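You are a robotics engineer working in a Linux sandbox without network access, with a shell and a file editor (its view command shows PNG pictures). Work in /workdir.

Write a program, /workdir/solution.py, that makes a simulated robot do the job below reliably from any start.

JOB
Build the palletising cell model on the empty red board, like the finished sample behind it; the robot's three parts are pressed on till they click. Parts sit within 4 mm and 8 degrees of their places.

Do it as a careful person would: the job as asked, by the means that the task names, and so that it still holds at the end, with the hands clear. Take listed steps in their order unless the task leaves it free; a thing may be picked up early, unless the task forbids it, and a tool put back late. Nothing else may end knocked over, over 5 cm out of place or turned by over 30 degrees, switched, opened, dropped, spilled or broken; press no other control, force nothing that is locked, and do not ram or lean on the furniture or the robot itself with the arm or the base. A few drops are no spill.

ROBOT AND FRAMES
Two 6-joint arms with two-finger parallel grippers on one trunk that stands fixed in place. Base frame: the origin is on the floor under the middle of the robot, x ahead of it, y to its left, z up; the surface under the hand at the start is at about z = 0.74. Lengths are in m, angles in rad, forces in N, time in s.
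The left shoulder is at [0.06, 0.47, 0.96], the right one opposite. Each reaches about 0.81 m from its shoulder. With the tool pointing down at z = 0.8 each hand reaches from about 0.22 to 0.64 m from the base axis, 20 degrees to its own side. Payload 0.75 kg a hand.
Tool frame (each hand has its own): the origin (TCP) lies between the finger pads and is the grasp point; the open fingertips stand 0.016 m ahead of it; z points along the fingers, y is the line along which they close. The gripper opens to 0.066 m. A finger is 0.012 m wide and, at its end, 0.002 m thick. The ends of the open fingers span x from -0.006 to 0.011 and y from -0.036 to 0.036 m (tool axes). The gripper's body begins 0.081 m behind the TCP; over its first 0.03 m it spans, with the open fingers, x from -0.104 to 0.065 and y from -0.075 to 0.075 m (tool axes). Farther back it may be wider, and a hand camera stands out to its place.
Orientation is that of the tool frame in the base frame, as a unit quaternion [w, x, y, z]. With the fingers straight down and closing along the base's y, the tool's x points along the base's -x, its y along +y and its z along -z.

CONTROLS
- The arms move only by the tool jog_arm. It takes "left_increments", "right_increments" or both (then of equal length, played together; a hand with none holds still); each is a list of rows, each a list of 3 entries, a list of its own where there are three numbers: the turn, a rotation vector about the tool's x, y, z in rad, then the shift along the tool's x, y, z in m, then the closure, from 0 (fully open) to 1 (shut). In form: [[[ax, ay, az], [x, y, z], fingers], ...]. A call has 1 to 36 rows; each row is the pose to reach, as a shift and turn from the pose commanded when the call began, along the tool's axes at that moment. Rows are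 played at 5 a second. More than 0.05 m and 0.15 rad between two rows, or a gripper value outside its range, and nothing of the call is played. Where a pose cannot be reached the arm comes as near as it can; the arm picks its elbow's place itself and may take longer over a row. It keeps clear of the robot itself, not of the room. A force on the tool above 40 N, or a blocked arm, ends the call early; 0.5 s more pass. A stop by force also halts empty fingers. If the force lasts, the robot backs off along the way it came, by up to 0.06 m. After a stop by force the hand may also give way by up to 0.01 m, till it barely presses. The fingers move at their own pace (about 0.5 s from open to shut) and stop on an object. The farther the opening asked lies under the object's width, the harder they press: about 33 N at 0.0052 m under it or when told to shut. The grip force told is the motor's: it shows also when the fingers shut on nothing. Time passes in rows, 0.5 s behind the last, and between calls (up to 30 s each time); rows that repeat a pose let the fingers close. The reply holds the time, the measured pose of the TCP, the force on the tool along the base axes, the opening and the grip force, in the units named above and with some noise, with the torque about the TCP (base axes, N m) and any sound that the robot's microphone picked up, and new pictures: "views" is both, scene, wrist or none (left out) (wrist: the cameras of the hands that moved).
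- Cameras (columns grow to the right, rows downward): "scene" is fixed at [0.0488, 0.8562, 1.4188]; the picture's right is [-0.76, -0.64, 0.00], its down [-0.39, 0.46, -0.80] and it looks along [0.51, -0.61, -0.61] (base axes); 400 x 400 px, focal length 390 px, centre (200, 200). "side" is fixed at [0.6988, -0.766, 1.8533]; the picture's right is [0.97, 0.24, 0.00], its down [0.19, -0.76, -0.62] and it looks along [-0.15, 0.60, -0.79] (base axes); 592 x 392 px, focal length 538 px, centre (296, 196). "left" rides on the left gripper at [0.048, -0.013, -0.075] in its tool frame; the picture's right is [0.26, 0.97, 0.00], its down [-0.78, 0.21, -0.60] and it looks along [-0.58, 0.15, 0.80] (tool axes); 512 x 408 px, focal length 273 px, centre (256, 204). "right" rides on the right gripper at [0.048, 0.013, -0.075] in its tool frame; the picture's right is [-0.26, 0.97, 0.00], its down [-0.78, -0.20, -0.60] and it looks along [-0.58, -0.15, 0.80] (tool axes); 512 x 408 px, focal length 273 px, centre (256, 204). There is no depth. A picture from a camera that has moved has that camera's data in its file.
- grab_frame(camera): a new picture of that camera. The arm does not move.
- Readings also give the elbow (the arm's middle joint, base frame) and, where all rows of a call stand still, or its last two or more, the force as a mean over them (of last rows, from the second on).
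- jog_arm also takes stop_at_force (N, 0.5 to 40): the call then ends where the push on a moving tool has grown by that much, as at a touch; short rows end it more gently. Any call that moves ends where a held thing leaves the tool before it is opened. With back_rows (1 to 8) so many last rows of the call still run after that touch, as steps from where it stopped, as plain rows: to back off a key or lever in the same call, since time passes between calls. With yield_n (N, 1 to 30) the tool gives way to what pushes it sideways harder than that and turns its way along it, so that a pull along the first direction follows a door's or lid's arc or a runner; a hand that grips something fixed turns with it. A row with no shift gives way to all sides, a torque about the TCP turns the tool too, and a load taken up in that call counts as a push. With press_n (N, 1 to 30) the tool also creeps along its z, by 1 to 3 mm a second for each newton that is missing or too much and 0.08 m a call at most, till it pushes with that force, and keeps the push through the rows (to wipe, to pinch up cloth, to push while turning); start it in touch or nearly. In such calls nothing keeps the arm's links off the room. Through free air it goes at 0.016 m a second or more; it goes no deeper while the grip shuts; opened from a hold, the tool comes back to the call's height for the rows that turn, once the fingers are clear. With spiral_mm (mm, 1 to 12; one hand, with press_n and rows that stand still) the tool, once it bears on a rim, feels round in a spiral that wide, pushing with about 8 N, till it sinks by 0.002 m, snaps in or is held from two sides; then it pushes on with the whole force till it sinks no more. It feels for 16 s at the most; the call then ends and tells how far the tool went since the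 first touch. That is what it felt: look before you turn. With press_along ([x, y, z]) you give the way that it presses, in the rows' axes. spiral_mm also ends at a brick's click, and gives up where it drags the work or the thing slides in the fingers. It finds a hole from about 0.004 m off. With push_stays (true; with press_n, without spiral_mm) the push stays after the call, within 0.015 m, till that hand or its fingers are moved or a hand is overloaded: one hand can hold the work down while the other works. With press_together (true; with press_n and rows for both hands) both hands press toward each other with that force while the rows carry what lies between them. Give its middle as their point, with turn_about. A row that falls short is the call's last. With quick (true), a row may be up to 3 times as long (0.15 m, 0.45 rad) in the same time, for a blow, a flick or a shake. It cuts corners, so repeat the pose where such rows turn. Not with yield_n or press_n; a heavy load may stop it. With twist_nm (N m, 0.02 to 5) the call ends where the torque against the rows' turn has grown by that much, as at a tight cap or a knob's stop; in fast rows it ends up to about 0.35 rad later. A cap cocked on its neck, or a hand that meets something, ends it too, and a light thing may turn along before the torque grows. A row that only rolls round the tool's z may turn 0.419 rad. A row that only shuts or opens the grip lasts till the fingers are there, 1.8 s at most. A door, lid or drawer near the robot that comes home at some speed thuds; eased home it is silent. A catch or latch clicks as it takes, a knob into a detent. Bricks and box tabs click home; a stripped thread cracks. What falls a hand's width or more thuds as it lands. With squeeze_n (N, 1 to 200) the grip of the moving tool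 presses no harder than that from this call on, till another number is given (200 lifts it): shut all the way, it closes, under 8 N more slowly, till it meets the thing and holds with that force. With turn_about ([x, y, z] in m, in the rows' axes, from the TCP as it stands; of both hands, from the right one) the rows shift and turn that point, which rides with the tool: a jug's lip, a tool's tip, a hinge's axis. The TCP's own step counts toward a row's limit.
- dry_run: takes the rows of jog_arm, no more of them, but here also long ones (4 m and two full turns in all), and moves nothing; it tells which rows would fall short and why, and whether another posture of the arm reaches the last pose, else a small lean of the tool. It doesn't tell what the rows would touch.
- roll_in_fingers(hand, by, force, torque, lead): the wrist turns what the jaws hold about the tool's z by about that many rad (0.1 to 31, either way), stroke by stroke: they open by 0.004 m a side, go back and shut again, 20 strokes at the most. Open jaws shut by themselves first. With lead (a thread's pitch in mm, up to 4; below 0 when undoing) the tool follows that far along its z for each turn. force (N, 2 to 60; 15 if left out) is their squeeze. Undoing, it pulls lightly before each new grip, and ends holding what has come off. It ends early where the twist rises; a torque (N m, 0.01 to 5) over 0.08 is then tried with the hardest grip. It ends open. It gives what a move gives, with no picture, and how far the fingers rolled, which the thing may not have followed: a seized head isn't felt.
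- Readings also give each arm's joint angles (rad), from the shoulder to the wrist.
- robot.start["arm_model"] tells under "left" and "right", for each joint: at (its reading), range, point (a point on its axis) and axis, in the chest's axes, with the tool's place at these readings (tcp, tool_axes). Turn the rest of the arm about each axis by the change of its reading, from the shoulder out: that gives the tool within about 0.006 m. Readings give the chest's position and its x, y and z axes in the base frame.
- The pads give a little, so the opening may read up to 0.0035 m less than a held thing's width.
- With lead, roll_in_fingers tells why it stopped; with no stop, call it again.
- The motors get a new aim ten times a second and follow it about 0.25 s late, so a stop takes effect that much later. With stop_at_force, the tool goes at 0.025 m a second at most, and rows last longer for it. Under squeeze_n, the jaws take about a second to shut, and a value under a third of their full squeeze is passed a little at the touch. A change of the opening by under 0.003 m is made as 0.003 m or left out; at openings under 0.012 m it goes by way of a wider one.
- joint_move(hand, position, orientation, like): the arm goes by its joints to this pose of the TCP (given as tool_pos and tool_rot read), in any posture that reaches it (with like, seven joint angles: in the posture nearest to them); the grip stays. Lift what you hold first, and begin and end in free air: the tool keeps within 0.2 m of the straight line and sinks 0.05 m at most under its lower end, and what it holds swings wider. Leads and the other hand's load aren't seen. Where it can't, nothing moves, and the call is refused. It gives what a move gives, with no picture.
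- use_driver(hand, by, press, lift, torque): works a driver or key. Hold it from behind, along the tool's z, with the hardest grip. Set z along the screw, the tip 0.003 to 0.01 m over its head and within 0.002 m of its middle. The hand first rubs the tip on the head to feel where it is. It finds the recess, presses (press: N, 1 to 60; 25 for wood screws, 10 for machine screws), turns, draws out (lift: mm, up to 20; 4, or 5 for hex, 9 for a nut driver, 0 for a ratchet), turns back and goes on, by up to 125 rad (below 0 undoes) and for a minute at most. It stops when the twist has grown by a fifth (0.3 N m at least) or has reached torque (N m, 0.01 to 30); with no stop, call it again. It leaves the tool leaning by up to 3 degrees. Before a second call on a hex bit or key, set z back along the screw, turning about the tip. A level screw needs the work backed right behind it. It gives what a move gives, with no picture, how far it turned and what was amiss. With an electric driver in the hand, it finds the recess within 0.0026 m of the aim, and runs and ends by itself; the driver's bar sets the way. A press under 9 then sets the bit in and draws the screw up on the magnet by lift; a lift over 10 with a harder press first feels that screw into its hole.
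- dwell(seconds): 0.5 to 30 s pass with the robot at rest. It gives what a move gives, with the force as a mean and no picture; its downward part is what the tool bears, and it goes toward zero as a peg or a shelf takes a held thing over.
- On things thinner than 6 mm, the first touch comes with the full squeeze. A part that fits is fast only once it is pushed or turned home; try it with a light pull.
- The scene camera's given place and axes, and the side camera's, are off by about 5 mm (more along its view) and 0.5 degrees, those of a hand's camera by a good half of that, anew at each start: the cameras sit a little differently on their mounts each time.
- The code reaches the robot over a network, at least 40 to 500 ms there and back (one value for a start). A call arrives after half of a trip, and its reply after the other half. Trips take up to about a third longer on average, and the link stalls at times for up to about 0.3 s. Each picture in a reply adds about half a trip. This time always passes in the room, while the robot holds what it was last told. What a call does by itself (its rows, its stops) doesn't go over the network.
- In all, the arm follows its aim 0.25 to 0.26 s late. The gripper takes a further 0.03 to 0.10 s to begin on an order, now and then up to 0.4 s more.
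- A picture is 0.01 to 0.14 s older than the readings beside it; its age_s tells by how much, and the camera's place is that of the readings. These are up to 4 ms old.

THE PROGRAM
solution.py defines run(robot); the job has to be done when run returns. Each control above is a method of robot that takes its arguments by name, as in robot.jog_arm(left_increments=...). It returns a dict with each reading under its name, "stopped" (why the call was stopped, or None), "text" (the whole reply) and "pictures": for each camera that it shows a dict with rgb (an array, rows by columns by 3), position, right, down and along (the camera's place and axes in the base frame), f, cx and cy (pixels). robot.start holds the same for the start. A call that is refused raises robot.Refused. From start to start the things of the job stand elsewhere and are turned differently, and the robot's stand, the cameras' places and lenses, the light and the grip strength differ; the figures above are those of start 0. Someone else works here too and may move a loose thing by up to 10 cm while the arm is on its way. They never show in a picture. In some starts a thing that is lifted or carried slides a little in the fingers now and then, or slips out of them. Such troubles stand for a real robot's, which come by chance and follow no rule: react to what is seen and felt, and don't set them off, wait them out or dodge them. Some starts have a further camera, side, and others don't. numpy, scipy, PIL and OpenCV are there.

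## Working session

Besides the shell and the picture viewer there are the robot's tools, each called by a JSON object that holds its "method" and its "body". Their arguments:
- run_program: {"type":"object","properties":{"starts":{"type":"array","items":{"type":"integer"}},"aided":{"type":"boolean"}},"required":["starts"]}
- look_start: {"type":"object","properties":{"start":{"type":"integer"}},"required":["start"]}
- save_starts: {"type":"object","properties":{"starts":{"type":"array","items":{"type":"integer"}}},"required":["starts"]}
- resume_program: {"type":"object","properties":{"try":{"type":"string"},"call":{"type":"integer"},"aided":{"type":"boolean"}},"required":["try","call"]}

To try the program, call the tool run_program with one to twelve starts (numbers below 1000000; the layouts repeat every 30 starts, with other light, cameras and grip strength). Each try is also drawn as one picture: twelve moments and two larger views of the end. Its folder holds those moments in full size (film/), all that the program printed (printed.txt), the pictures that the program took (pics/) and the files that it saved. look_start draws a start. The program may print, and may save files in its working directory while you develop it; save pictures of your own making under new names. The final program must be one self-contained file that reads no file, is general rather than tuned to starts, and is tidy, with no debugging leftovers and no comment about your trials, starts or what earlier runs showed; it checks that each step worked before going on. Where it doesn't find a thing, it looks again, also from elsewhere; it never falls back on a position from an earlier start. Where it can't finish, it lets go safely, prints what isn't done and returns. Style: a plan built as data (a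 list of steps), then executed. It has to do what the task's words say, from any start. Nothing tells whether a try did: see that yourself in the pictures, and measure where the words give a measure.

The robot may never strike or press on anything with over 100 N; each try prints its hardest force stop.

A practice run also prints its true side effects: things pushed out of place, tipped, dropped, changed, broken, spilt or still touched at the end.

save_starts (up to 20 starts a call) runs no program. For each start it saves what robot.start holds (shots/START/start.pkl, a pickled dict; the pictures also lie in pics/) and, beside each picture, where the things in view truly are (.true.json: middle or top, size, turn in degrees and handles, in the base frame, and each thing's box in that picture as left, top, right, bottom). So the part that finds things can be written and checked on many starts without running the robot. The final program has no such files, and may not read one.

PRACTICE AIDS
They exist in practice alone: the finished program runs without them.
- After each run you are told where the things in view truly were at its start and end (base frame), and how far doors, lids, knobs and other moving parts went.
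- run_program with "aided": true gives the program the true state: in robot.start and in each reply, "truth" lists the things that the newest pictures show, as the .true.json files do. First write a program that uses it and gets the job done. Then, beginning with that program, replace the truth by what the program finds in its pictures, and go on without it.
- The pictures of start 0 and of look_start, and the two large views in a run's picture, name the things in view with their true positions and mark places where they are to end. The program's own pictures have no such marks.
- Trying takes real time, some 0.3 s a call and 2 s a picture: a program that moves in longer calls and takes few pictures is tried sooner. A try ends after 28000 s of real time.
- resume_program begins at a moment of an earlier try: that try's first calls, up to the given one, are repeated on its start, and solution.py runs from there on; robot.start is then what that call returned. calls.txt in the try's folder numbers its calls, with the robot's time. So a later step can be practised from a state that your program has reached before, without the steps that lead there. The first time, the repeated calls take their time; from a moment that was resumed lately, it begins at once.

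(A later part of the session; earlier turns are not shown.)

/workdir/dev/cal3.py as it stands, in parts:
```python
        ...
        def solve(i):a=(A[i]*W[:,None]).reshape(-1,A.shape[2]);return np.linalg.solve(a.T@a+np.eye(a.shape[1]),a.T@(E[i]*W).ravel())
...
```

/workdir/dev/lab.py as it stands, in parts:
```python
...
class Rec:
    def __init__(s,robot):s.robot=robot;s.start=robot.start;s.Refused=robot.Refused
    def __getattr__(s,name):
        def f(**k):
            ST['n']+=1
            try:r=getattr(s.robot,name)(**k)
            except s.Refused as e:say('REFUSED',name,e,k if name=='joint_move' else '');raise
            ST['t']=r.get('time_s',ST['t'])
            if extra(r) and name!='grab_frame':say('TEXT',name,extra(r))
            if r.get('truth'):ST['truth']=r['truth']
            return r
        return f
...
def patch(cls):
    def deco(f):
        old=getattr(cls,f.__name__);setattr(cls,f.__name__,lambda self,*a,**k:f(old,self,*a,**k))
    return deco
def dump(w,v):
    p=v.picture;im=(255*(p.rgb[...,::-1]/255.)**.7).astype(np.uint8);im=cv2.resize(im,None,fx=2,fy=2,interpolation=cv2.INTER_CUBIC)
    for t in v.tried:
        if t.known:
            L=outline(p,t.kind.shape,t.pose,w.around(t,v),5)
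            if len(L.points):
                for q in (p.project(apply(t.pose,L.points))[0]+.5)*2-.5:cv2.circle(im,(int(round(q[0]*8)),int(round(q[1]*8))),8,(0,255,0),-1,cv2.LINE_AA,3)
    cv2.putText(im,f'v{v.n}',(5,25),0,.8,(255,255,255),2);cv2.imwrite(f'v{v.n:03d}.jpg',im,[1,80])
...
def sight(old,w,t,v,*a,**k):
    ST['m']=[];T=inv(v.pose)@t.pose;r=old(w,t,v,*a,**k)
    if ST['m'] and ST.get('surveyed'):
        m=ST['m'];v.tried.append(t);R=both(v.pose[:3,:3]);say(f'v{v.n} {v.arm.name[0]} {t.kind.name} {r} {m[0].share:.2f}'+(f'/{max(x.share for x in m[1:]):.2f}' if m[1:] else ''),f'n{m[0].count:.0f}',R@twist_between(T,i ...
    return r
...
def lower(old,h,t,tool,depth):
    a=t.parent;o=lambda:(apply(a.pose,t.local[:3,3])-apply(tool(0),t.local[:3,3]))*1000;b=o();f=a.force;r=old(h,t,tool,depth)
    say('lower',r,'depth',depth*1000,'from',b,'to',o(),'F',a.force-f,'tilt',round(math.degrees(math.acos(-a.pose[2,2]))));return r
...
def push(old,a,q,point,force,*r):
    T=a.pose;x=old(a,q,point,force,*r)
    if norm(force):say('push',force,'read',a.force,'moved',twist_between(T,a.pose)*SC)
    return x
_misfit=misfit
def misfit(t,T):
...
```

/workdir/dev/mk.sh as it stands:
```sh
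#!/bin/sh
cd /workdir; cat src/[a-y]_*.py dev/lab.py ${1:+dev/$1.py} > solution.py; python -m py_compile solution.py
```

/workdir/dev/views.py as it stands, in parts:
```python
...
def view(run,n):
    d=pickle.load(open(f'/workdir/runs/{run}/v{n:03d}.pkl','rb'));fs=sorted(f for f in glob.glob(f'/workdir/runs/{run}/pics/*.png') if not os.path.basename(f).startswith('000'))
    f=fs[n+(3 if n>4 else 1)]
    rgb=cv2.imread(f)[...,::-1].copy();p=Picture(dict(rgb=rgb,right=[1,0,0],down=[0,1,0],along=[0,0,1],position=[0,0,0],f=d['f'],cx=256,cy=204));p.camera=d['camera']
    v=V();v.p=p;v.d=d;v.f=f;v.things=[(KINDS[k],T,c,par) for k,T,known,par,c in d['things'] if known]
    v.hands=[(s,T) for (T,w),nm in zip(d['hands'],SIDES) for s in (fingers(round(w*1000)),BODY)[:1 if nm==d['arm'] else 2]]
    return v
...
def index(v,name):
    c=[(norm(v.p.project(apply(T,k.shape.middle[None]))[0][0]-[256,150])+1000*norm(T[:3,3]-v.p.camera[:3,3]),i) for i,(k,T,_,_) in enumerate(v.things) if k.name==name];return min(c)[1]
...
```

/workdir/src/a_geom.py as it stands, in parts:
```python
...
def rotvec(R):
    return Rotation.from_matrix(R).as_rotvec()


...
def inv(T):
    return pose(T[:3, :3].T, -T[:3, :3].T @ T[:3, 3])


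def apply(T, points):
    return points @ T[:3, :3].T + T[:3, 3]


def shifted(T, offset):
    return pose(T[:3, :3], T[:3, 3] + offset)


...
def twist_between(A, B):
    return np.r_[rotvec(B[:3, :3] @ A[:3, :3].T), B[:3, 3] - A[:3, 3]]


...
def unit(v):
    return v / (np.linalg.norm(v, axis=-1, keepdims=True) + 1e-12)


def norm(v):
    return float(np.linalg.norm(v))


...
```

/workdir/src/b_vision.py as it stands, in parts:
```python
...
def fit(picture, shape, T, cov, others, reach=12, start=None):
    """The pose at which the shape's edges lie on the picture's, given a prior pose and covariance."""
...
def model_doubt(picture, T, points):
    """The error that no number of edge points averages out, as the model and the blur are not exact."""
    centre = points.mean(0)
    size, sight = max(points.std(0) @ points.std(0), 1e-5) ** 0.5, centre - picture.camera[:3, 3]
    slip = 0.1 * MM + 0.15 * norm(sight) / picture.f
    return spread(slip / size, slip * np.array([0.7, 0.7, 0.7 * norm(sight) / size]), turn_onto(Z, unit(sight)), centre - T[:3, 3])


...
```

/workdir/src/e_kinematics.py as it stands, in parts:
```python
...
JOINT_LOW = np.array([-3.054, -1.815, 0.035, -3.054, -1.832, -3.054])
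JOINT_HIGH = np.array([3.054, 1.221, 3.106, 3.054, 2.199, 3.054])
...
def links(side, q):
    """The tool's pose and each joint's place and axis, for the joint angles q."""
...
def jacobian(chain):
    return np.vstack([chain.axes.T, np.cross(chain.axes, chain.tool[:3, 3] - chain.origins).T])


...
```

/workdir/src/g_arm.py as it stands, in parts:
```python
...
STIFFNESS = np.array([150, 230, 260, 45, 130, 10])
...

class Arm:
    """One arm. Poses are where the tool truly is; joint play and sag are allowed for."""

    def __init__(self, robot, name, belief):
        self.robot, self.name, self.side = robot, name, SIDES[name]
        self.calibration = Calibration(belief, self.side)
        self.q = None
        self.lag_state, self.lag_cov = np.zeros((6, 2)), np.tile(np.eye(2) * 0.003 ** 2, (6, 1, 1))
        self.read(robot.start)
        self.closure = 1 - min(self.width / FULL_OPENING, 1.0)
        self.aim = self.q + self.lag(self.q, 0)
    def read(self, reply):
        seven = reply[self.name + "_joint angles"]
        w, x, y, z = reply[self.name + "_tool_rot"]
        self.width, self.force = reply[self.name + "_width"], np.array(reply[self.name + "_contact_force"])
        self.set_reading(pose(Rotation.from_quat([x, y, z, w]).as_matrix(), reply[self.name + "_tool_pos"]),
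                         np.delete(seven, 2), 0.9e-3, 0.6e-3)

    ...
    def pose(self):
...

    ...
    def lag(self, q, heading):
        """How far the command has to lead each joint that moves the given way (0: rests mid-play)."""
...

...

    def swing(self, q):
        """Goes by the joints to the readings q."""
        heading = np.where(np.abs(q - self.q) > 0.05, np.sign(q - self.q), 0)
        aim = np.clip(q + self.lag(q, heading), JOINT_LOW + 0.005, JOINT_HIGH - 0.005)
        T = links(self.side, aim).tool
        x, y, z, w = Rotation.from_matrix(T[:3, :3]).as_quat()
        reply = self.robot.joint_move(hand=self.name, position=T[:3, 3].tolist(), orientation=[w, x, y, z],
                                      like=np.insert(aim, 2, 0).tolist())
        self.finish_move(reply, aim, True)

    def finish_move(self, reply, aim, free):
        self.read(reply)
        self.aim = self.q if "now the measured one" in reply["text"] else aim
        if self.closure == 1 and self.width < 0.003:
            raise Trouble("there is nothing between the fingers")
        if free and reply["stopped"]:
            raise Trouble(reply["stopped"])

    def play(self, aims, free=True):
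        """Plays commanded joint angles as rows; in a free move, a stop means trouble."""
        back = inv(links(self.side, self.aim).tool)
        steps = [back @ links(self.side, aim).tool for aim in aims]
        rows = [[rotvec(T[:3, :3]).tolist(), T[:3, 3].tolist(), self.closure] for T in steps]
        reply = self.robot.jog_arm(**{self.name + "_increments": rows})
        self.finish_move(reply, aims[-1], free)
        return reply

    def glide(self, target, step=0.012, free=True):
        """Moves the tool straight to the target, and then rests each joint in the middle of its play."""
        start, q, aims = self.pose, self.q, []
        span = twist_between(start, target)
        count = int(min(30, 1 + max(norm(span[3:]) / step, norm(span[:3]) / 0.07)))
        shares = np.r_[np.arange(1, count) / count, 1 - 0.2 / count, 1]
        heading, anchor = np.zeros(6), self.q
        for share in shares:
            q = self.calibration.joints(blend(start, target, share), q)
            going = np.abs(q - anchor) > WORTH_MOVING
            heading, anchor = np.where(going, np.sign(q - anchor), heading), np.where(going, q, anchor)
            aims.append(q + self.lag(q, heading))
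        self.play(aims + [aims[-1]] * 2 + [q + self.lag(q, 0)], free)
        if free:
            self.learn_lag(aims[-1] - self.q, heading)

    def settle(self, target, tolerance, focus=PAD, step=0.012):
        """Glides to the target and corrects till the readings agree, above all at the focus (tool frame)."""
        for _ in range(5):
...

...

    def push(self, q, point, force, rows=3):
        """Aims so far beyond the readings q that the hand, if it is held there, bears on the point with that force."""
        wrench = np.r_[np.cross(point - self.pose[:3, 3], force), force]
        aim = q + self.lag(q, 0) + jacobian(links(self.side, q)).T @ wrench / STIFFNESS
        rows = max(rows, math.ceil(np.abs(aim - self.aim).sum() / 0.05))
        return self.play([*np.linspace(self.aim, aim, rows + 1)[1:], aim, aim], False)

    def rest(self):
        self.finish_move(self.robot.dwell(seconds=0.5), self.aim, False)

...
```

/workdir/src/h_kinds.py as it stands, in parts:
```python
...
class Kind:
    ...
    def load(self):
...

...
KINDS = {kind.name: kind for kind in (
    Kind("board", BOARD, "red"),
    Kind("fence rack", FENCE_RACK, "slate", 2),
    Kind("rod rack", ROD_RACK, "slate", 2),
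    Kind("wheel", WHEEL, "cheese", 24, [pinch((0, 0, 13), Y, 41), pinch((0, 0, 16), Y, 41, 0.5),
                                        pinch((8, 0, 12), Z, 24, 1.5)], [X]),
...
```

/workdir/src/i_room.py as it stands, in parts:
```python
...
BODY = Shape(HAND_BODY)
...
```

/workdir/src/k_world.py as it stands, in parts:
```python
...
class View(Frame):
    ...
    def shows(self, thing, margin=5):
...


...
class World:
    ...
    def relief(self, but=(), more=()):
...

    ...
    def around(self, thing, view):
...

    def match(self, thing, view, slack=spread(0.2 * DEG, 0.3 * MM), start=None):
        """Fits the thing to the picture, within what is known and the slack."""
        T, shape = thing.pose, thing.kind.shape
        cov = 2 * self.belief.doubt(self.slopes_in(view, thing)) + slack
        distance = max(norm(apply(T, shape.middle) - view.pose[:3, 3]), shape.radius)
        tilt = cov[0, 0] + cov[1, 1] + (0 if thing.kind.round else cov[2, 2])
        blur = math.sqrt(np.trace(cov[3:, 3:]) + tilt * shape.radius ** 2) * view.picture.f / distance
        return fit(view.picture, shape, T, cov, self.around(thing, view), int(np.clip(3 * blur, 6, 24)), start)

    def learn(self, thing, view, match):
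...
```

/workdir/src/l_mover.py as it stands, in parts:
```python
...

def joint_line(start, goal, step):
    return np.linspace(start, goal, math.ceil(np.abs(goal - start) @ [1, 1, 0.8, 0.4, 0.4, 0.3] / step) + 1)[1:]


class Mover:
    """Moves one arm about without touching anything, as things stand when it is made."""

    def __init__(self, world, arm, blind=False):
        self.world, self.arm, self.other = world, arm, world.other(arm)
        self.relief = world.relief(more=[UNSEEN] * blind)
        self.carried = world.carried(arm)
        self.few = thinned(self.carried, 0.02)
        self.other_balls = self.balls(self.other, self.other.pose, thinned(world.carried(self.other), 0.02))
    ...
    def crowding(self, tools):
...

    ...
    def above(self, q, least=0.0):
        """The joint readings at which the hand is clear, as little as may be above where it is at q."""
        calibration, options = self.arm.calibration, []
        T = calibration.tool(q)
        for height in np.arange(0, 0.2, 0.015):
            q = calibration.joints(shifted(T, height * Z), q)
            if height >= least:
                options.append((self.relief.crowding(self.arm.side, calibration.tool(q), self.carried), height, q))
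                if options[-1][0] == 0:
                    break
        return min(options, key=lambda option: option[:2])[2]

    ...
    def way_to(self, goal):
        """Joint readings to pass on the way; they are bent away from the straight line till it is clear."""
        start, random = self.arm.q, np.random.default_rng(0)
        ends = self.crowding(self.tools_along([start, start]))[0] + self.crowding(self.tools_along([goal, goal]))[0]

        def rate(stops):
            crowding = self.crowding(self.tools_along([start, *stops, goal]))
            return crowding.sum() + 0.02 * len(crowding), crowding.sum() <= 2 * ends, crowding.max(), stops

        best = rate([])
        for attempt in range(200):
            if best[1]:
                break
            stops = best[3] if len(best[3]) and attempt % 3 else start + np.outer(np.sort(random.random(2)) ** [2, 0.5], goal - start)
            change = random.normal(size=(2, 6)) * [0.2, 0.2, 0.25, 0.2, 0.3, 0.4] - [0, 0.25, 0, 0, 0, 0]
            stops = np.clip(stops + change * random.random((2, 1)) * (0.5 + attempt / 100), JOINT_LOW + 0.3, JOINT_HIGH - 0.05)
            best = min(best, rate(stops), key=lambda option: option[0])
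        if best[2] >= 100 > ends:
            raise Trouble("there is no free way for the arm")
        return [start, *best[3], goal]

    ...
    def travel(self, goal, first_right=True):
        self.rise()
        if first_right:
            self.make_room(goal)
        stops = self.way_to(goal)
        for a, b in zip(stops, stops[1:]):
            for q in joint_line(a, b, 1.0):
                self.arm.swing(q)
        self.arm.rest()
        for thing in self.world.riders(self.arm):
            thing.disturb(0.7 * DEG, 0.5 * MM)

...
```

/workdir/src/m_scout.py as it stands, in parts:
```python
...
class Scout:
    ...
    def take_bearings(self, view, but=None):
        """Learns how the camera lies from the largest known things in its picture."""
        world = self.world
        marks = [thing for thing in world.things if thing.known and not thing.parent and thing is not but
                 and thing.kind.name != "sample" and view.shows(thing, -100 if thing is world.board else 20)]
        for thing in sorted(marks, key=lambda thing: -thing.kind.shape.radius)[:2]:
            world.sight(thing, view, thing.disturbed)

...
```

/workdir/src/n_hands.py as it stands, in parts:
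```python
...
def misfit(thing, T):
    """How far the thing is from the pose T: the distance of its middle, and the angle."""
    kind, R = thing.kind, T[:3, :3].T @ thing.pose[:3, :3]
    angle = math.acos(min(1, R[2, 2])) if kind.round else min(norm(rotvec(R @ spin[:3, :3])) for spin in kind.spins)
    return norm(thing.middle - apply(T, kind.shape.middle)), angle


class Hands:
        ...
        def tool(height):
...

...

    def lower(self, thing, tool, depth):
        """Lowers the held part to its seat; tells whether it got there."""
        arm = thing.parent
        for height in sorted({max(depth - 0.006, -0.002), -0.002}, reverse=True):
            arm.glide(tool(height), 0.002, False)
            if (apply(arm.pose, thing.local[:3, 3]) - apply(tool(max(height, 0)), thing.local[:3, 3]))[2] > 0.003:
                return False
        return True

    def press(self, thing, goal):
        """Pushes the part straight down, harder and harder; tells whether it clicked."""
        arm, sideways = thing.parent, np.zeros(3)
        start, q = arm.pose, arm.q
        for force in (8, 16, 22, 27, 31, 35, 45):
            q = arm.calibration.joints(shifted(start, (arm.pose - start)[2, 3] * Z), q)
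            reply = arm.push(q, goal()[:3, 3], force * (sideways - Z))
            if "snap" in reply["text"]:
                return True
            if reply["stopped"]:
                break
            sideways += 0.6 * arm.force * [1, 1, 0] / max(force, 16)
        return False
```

```bash
cd /workdir && cat > dev/ed.py <<'EOF'
def sub(f,a,b,n=1):
    f='/workdir/'+f;s=open(f).read();assert s.count(a)>=1,(f,a);open(f,'w').write(s.replace(a,b) if n==0 else s.replace(a,b,n))
def between(f,a,b,new):
    f='/workdir/'+f;s=open(f).read();i=s.index(a);j=s.index(b,i+1) if b else len(s);open(f,'w').write(s[:i]+new+s[j:])
EOF
python - <<'EOF'
exec(open('/workdir/dev/ed.py').read())
f='src/g_arm.py'
between(f,'    def swing(self','    def finish_move','''    def swing(self, goal):
        """Goes straight by the joints to those readings."""
        heading = np.where(np.abs(goal - self.q) > 0.05, np.sign(goal - self.q), 0)
        aim = np.clip(goal + self.lag(goal, heading), JOINT_LOW + 0.005, JOINT_HIGH - 0.005)
        if min(self.q[4] * np.sign(aim[4]), abs(aim[4])) < 0.12:
            self.pass_straight_wrist(aim)
        self.play([aim] * 3)

    def pass_straight_wrist(self, aim):
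        """Rows cannot tell which way the wrist is to bend, so this goes by joint moves as far as they are taken."""
        for q in joint_line(self.aim, aim, 0.8):
            T = links(self.side, q).tool
            x, y, z, w = Rotation.from_matrix(T[:3, :3]).as_quat().tolist()
            try:
                reply = self.robot.joint_move(hand=self.name, position=T[:3, 3].tolist(), orientation=[w, x, y, z],
                                              like=np.insert(q, 2, 0).tolist())
            except self.robot.Refused:
                self.play([q])
            else:
                self.finish_move(reply, q, True)

''')
between(f,'    def play(self','    def glide(self','''    def play(self, aims, free=True):
        """Plays commanded joint angles as rows, with more rows where they lie far apart; in a free move a stop is trouble."""
        rows = []
        for a, b in zip([self.aim, *aims], aims):
            span = np.abs(b - a) @ np.linalg.norm(jacobian(links(self.side, (a + b) / 2)).reshape(2, 3, 6), axis=1).T
            rows += list(np.linspace(a, b, int(max(span / [0.14, 0.045])) + 2)[1:])
        for first in range(0, len(rows), 36):
            back, part = inv(links(self.side, self.aim).tool), rows[first:first + 36]
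            steps = [back @ links(self.side, aim).tool for aim in part]
            reply = self.robot.jog_arm(**{self.name + "_increments": [
                [rotvec(T[:3, :3]).tolist(), T[:3, 3].tolist(), self.closure] for T in steps]})
            self.finish_move(reply, part[-1], free)
            if reply["stopped"]:
                break
        return reply

''')
between(f,'    def push(self','    def rest(self','''    def push(self, q, point, force):
        """Aims so far beyond the readings q that the hand, if it is held there, bears on the point with that force."""
        wrench = np.r_[np.cross(point - self.pose[:3, 3], force), force]
        aim = q + self.lag(q, 0) + jacobian(links(self.side, q)).T @ wrench / STIFFNESS
        return self.play([*np.linspace(self.aim, aim, 4)[1:], aim], False)

''')
sub(f,'''

class Arm:''','''

def joint_line(start, goal, step):
    return np.linspace(start, goal, int(np.abs(goal - start) @ [1, 1, 0.8, 0.4, 0.4, 0.3] / step) + 2)[1:]


class Arm:''')
f='src/l_mover.py'
between(f,'def joint_line','class Mover','')
between(f,'        stops = self.way_to(goal)','        for thing in self.world.riders','''        for q in self.way_to(goal):
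            self.arm.swing(q)
''')
sub(f,'return [start, *best[3], goal]','return [*best[3], goal]')
sub(f,'crowding.sum() <= 2 * ends,','crowding.sum() <= 2 * ends + 2,')
sub(f,'''self.relief.crowding(self.arm.side, calibration.tool(q), self.carried), height''','''self.relief.crowding(self.arm.side, shifted(calibration.tool(q), -0.005 * Z), self.carried), height''')
sub('src/b_vision.py','''    size, sight = max(points.std(0) @ points.std(0), 1e-5) ** 0.5, centre - picture.camera[:3, 3]
''','''    sight = centre - picture.camera[:3, 3]
    size = max(norm(np.cross(points, unit(sight)).std(0)), 0.003)
''')
f='src/k_world.py'
sub(f,'''        return fit(view.picture, shape, T, cov, self.around(thing, view), int(np.clip(3 * blur, 6, 24)), start)
''','''        around = self.around(thing, view)
        matches = [fit(view.picture, shape, T, cov, around, reach, start) for reach in (3, 6, 12, 24)
                   if reach == 3 or 1.2 * blur < reach <= max(5 * blur, 6) or reach == 24 < blur]
        return max(matches, key=lambda m: m.share - 0.004 * (lambda t: t @ np.linalg.solve(cov, t))(twist_between(T, m.pose)))
''')
f='src/m_scout.py'
sub(f,'''                 and thing.kind.name != "sample" and view.shows(thing, -100 if thing is world.board else 20)]''','''                 and thing.kind.name != "sample" and view.shows(thing, -100 if thing is world.board else 20)
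                 and norm(thing.middle - view.pose[:3, 3]) < 0.22 + 3 * thing.kind.shape.radius]''')
f='src/n_hands.py'
between(f,'    def lower(self','    def press(self','''    def lower(self, thing, tool, depth):
        """Lowers the held part till it is just over its seat; tells whether it got there."""
        arm, foot = thing.parent, thing.local[:3, 3]
        if not depth:
            arm.settle(tool(0.001), 0.0007, foot, 0.002)
        for height in sorted({max(depth - 0.006, 0.0), 0.0}, reverse=True) if depth else ():
            arm.glide(tool(height), 0.002, False)
            if (apply(arm.pose, foot) - apply(tool(height), foot))[2] > 0.003:
                return False
        return True

''')
sub(f,'''    return norm(thing.middle - apply(T, kind.shape.middle)), angle''','''    return norm((thing.middle - apply(T, kind.shape.middle)) * [1, 1, 0.6]), angle''')
f='dev/lab.py'
sub(f,'''_misfit=misfit''','''class Pk(pickle.Pickler):
    def persistent_id(s,o):
        if isinstance(o,type) and globals().get(o.__name__) is o:return('g',o.__name__)
        if isinstance(o,Kind):return('k',o.name)
        if isinstance(o,Rec):return('r',)
        if isinstance(o,Backdrop):return('n',)
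        if o is BODY:return('g','BODY')
def keep(b):
    with open(f's{ST["n"]:04d}.pkl','wb') as f:Pk(f).dump(b)
@patch(Builder)
def recover(old,b):keep(b);old(b)
@patch(Builder)
def ordered(old,b,p):keep(b);return old(b,p)
@patch(Builder)
def build(old,b,p):
    try:old(b,p)
    finally:keep(b)
_misfit=misfit''')
sub(f,'''    def __getattr__(s,name):
        def f''','''    def __getattr__(s,name):
        if name.startswith('__'):raise AttributeError(name)
        def f''')
sub(f,'''    if ST['m'] and ST.get('surveyed'):''','''    if ST['m'] and ST.get('surveyed') and r is not None:''')
EOF
cat >> dev/core.py <<'EOF'
class Up(pickle.Unpickler):
    def persistent_load(s,p):return globals()[p[1]] if p[0]=='g' else KINDS[p[1]] if p[0]=='k' else None
def state(run,n=None):
    f=sorted(glob.glob(f'/workdir/runs/{run}/s[0-9]*.pkl'));f=f[-1] if n is None else f[0] if n==0 else f'/workdir/runs/{run}/s{n:04d}.pkl'
    return Up(open(f,'rb')).load()
EOF
cat > dev/lg.sh <<'EOF'
#!/bin/sh
# lg.sh run [pattern] : condensed log
cut -c1-${W:-175} /workdir/runs/$1/log.txt | grep -E "${2:-next_pick \(|lower|misfit|push|TEXT|REFUSED|\! |False|Error|END|hand_over|hunt|inspect|relocate}"
EOF
sh dev/mk.sh
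```

```text
(no output)
```

{"method": "run_program", "body": {"starts": [41,46,54]}}

```text
start 41: the program crashed; ended at 122 s after 49 calls; force stops 0; side effects: model wheel is still touched; picture: runs/020_start41/film.png
truly, at the start (base frame, m): model board middle [0.441, 0.042, 0.755], turned 164.0 degrees; magazine post middle [0.618, 0.393, 0.798], turned -94.0 degrees; model fence middle [0.568, -0.182, 0.789], turned 3.0 degrees; magazine post middle [0.614, 0.345, 0.798], turned -94.0 degrees; model fence middle [0.57, -0.232, 0.789], turned 3.0 degrees; magazine post middle [0.61, 0.297, 0.798], turned -94.0 degrees; model fence middle [0.573, -0.282, 0.789], turned 3.0 degrees; model beacon middle [0.607, 0.25, 0.798], turned -94.0 degrees; model pallet middle [0.395, -0.183, 0.748], turned -64.0 degrees; model cabinet middle [0.293, 0.272, 0.783], turned -147.0 degrees; model wheel middle [0.399, 0.469, 0.752], turned 4.0 degrees; model wheel middle [0.39, 0.539, 0.752], turned 169.0 degrees; model wheel middle [0.732, 0.424, 0.752], turned -4.0 degrees; model wheel middle [0.574, 0.492, 0.752], turned 79.0 degrees; model wheel middle [0.503, 0.343, 0.752], turned -26.0 degrees; robot base middle [0.298, -0.24, 0.763], turned 178.0 degrees
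truly, at the end (base frame, m): model board middle [0.441, 0.042, 0.755], turned 164.0 degrees; magazine post middle [0.618, 0.393, 0.798], turned -94.0 degrees; model fence middle [0.568, -0.182, 0.789], turned 3.0 degrees; magazine post middle [0.614, 0.345, 0.798], turned -94.0 degrees; model fence middle [0.57, -0.232, 0.789], turned 3.0 degrees; magazine post middle [0.61, 0.297, 0.798], turned -94.0 degrees; model fence middle [0.573, -0.282, 0.789], turned 3.0 degrees; model beacon middle [0.607, 0.25, 0.798], turned -94.0 degrees; model pallet middle [0.395, -0.183, 0.748], turned -64.0 degrees; model cabinet middle [0.293, 0.272, 0.783], turned -147.0 degrees; model wheel middle [0.399, 0.469, 0.752], turned 4.0 degrees; model wheel middle [0.564, 0.054, 0.784], turned -29.0 degrees; model wheel middle [0.732, 0.424, 0.752], turned -4.0 degrees; model wheel middle [0.574, 0.492, 0.752], turned 79.0 degrees; model wheel middle [0.503, 0.343, 0.752], turned -26.0 degrees; upper arm middle [0.38, -0.395, 0.758], turned 11.0 degrees
Traceback (most recent call last):
  File "solution.py", line 2437, in run
    try:_run(Rec(robot))
        ~~~~^^^^^^^^^^^^
  File "solution.py", line 2323, in run
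    builder.build(PLAN)
    ~~~~~~~~~~~~~^^^^^^
  File "solution.py", line 2372, in <lambda>
    old=getattr(cls,f.__name__);setattr(cls,f.__name__,lambda self,*a,**k:f(old,self,*a,**k))
                                                                          ~^^^^^^^^^^^^^^^^^
  File "solution.py", line 2430, in build
    try:old(b,p)
        ~~~^^^^^
  File "solution.py", line 2306, in build
    self.carry_on(step, held, plan)
    ~~~~~~~~~~~~~^^^^^^^^^^^^^^^^^^
  File "solution.py", line 2270, in carry_on
    if not self.hands.put(thing, place):
           ~~~~~~~~~~~~~~^^^^^^^^^^^^^^
  File "solution.py", line 2361, in f
    try:r=old(self,*a,**k)
          ~~~^^^^^^^^^^^^^
  File "solution.py", line 2146, in put
    arm.push(arm.q, goal()[:3, 3], 0 * Z, 1)
    ~~~~~~~~^^^^^^^^^^^^^^^^^^^^^^^^^^^^^^^^
  File "solution.py", line 2372, in <lambda>
    old=getattr(cls,f.__name__);setattr(cls,f.__name__,lambda self,*a,**k:f(old,self,*a,**k))
                                                                          ~^^^^^^^^^^^^^^^^^
  File "solution.py", line 2412, in push
    T=a.pose;x=old(a,q,point,force,*r)
               ~~~^^^^^^^^^^^^^^^^^^^^
TypeError: Arm.push() takes 4 positional arguments but 5 were given

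start 46: the program crashed; ended at 123 s after 51 calls; force stops 0; side effects: model wheel is still touched; picture: runs/020_start46/film.png
truly, at the start (base frame, m): model board middle [0.476, 0.072, 0.755], turned -168.0 degrees; magazine post middle [0.609, 0.493, 0.798], turned -89.0 degrees; model fence middle [0.659, -0.164, 0.789], turned 1.0 degrees; magazine post middle [0.61, 0.445, 0.798], turned -89.0 degrees; model fence middle [0.66, -0.214, 0.789], turned 1.0 degrees; magazine post middle [0.611, 0.397, 0.798], turned -89.0 degrees; model fence middle [0.661, -0.264, 0.789], turned 1.0 degrees; model beacon middle [0.612, 0.349, 0.798], turned -89.0 degrees; model pallet middle [0.468, -0.162, 0.748], turned -112.0 degrees; model cabinet middle [0.384, 0.292, 0.783], turned -167.0 degrees; model wheel middle [0.355, 0.359, 0.752], turned 27.0 degrees; model wheel middle [0.406, 0.575, 0.752], turned 47.0 degrees; model wheel middle [0.655, 0.285, 0.752], turned -1.0 degrees; model wheel middle [0.748, 0.413, 0.752], turned -128.0 degrees; model wheel middle [0.468, 0.351, 0.752], turned -37.0 degrees; robot base middle [0.544, -0.256, 0.763], turned 73.0 degrees
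truly, at the end (base frame, m): model board middle [0.476, 0.072, 0.755], turned -168.0 degrees; magazine post middle [0.609, 0.493, 0.798], turned -89.0 degrees; model fence middle [0.659, -0.164, 0.789], turned 1.0 degrees; magazine post middle [0.61, 0.445, 0.798], turned -89.0 degrees; model fence middle [0.66, -0.214, 0.789], turned 1.0 degrees; magazine post middle [0.611, 0.397, 0.798], turned -89.0 degrees; model fence middle [0.661, -0.264, 0.789], turned 1.0 degrees; model beacon middle [0.612, 0.349, 0.798], turned -89.0 degrees; model pallet middle [0.468, -0.162, 0.748], turned -112.0 degrees; model cabinet middle [0.384, 0.292, 0.783], turned -167.0 degrees; model wheel middle [0.355, 0.359, 0.752], turned 27.0 degrees; model wheel middle [0.579, 0.139, 0.783], turned -165.0 degrees; model wheel middle [0.655, 0.285, 0.752], turned -1.0 degrees; model wheel middle [0.748, 0.413, 0.752], turned -128.0 degrees; model wheel middle [0.468, 0.351, 0.752], turned -37.0 degrees; robot base middle [0.544, -0.256, 0.763], turned 73.0 degrees
Traceback (most recent call last):
  File "solution.py", line 2437, in run
    try:_run(Rec(robot))
        ~~~~^^^^^^^^^^^^
  File "solution.py", line 2323, in run
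    builder.build(PLAN)
    ~~~~~~~~~~~~~^^^^^^
  File "solution.py", line 2372, in <lambda>
    old=getattr(cls,f.__name__);setattr(cls,f.__name__,lambda self,*a,**k:f(old,self,*a,**k))
                                                                          ~^^^^^^^^^^^^^^^^^
  File "solution.py", line 2430, in build
    try:old(b,p)
        ~~~^^^^^
  File "solution.py", line 2306, in build
    self.carry_on(step, held, plan)
    ~~~~~~~~~~~~~^^^^^^^^^^^^^^^^^^
  File "solution.py", line 2270, in carry_on
    if not self.hands.put(thing, place):
           ~~~~~~~~~~~~~~^^^^^^^^^^^^^^
  File "solution.py", line 2361, in f
    try:r=old(self,*a,**k)
          ~~~^^^^^^^^^^^^^
  File "solution.py", line 2146, in put
    arm.push(arm.q, goal()[:3, 3], 0 * Z, 1)
    ~~~~~~~~^^^^^^^^^^^^^^^^^^^^^^^^^^^^^^^^
  File "solution.py", line 2372, in <lambda>
    old=getattr(cls,f.__name__);setattr(cls,f.__name__,lambda self,*a,**k:f(old,self,*a,**k))
                                                                          ~^^^^^^^^^^^^^^^^^
  File "solution.py", line 2412, in push
    T=a.pose;x=old(a,q,point,force,*r)
               ~~~^^^^^^^^^^^^^^^^^^^^
TypeError: Arm.push() takes 4 positional arguments but 5 were given

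start 54: the program crashed; ended at 125 s after 53 calls; force stops 0; side effects: model wheel is still touched; picture: runs/020_start54/film.png
truly, at the start (base frame, m): model board middle [0.438, 0.03, 0.755], turned 18.0 degrees; magazine post middle [0.547, 0.421, 0.798], turned -65.0 degrees; model fence middle [0.537, -0.239, 0.789], turned 26.0 degrees; magazine post middle [0.567, 0.377, 0.798], turned -65.0 degrees; model fence middle [0.56, -0.284, 0.789], turned 26.0 degrees; magazine post middle [0.587, 0.334, 0.798], turned -65.0 degrees; model fence middle [0.582, -0.329, 0.789], turned 26.0 degrees; model beacon middle [0.608, 0.291, 0.798], turned -65.0 degrees; model pallet middle [0.368, -0.183, 0.748], turned -76.0 degrees; model cabinet middle [0.508, 0.552, 0.783], turned 145.0 degrees; model wheel middle [0.275, 0.257, 0.752], turned 50.0 degrees; model wheel middle [0.412, 0.25, 0.752], turned -137.0 degrees; model wheel middle [0.43, 0.378, 0.752], turned 11.0 degrees; model wheel middle [0.357, 0.333, 0.752], turned 137.0 degrees; model wheel middle [0.351, 0.462, 0.752], turned -129.0 degrees; robot base middle [0.422, -0.305, 0.763], turned -92.0 degrees
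truly, at the end (base frame, m): model board middle [0.438, 0.03, 0.755], turned 18.0 degrees; magazine post middle [0.547, 0.421, 0.798], turned -65.0 degrees; model fence middle [0.537, -0.239, 0.789], turned 26.0 degrees; magazine post middle [0.567, 0.377, 0.798], turned -65.0 degrees; model fence middle [0.56, -0.284, 0.789], turned 26.0 degrees; magazine post middle [0.587, 0.334, 0.798], turned -65.0 degrees; model fence middle [0.582, -0.329, 0.789], turned 26.0 degrees; model beacon middle [0.608, 0.291, 0.798], turned -65.0 degrees; model pallet middle [0.368, -0.183, 0.748], turned -76.0 degrees; model cabinet middle [0.508, 0.552, 0.783], turned 145.0 degrees; model wheel middle [0.275, 0.257, 0.752], turned 50.0 degrees; model wheel middle [0.412, 0.25, 0.752], turned -137.0 degrees; model wheel middle [0.43, 0.378, 0.752], turned 11.0 degrees; model wheel middle [0.357, 0.333, 0.752], turned 137.0 degrees; model wheel middle [0.342, -0.049, 0.783], turned 40.0 degrees; robot base middle [0.422, -0.305, 0.763], turned -92.0 degrees
Traceback (most recent call last):
  File "solution.py", line 2437, in run
    try:_run(Rec(robot))
        ~~~~^^^^^^^^^^^^
  File "solution.py", line 2323, in run
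    builder.build(PLAN)
    ~~~~~~~~~~~~~^^^^^^
  File "solution.py", line 2372, in <lambda>
    old=getattr(cls,f.__name__);setattr(cls,f.__name__,lambda self,*a,**k:f(old,self,*a,**k))
                                                                          ~^^^^^^^^^^^^^^^^^
  File "solution.py", line 2430, in build
    try:old(b,p)
        ~~~^^^^^
  File "solution.py", line 2306, in build
    self.carry_on(step, held, plan)
    ~~~~~~~~~~~~~^^^^^^^^^^^^^^^^^^
  File "solution.py", line 2270, in carry_on
    if not self.hands.put(thing, place):
           ~~~~~~~~~~~~~~^^^^^^^^^^^^^^
  File "solution.py", line 2361, in f
    try:r=old(self,*a,**k)
          ~~~^^^^^^^^^^^^^
  File "solution.py", line 2146, in put
    arm.push(arm.q, goal()[:3, 3], 0 * Z, 1)
    ~~~~~~~~^^^^^^^^^^^^^^^^^^^^^^^^^^^^^^^^
  File "solution.py", line 2372, in <lambda>
    old=getattr(cls,f.__name__);setattr(cls,f.__name__,lambda self,*a,**k:f(old,self,*a,**k))
                                                                          ~^^^^^^^^^^^^^^^^^
  File "solution.py", line 2412, in push
    T=a.pose;x=old(a,q,point,force,*r)
               ~~~^^^^^^^^^^^^^^^^^^^^
TypeError: Arm.push() takes 4 positional arguments but 5 were given
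```

```bash
cd /workdir; ls; ls src dev runs | head -100; wc -l src/*
```

```text
__pycache__
dev
pics
runs
shots
solution.py
src
start0
view
dev:
ana_band.py
ba.py
board.pkl
board2.pkl
board3.pkl
cal1.pkl
cal1.py
cal2.py
cal3.py
cams.pkl
core.py
ed.py
exp1.py
exp2.py
exp3.py
exp4.py
exp5.py
exp6.py
exp7.py
exp8.py
exp9.py
explib.py
fit_base.py
fit_board.py
fit_board2.py
fit_board4.py
fit_finger.py
fit_fore.py
fit_fore2.py
fit_rest.py
fit_sample.py
fit_upper.py
fore.pkl
fore2.pkl
kin.py
lab.py
lay_30.pkl
lay_32.pkl
lay_33.pkl
lay_35.pkl
lay_36.pkl
lay_41.pkl
lay_44.pkl
lay_46.pkl
lay_52.pkl
lay_54.pkl
lay_59.pkl
lg.sh
logs.py
ls_true.py
mk.sh
mont.py
ortho.py
parts0.py
replay.py
sheet.py
t_find.py
t_gamma.py
t_paint.py
t_plan.py
truth.py
upper.pkl
views.py

runs:
003_start0
004_start28
005_start0
006_start0
007_start0
008_start0
009_start0
010_start0
011_start1
011_start12
011_start20
011_start4
012_start1
013_start1
014_start2
015_start2
016_start1
016_start12
017_start2
018_start30
018_start32
018_start33
018_start35
018_start36
018_start41
018_start43
018_start44
018_start46
018_start52
018_start54
018_start59
019_start41
019_start46
020_start41
   231 src/a_geom.py
   168 src/b_vision.py
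   134 src/c_search.py
    86 src/d_models.py
   119 src/e_kinematics.py
   162 src/f_belief.py
   163 src/g_arm.py
   120 src/h_kinds.py
   128 src/i_room.py
   156 src/j_routes.py
   272 src/k_world.py
   143 src/l_mover.py
   115 src/m_scout.py
   189 src/n_hands.py
   131 src/o_builder.py
    12 src/p_run.py
  2329 total
```

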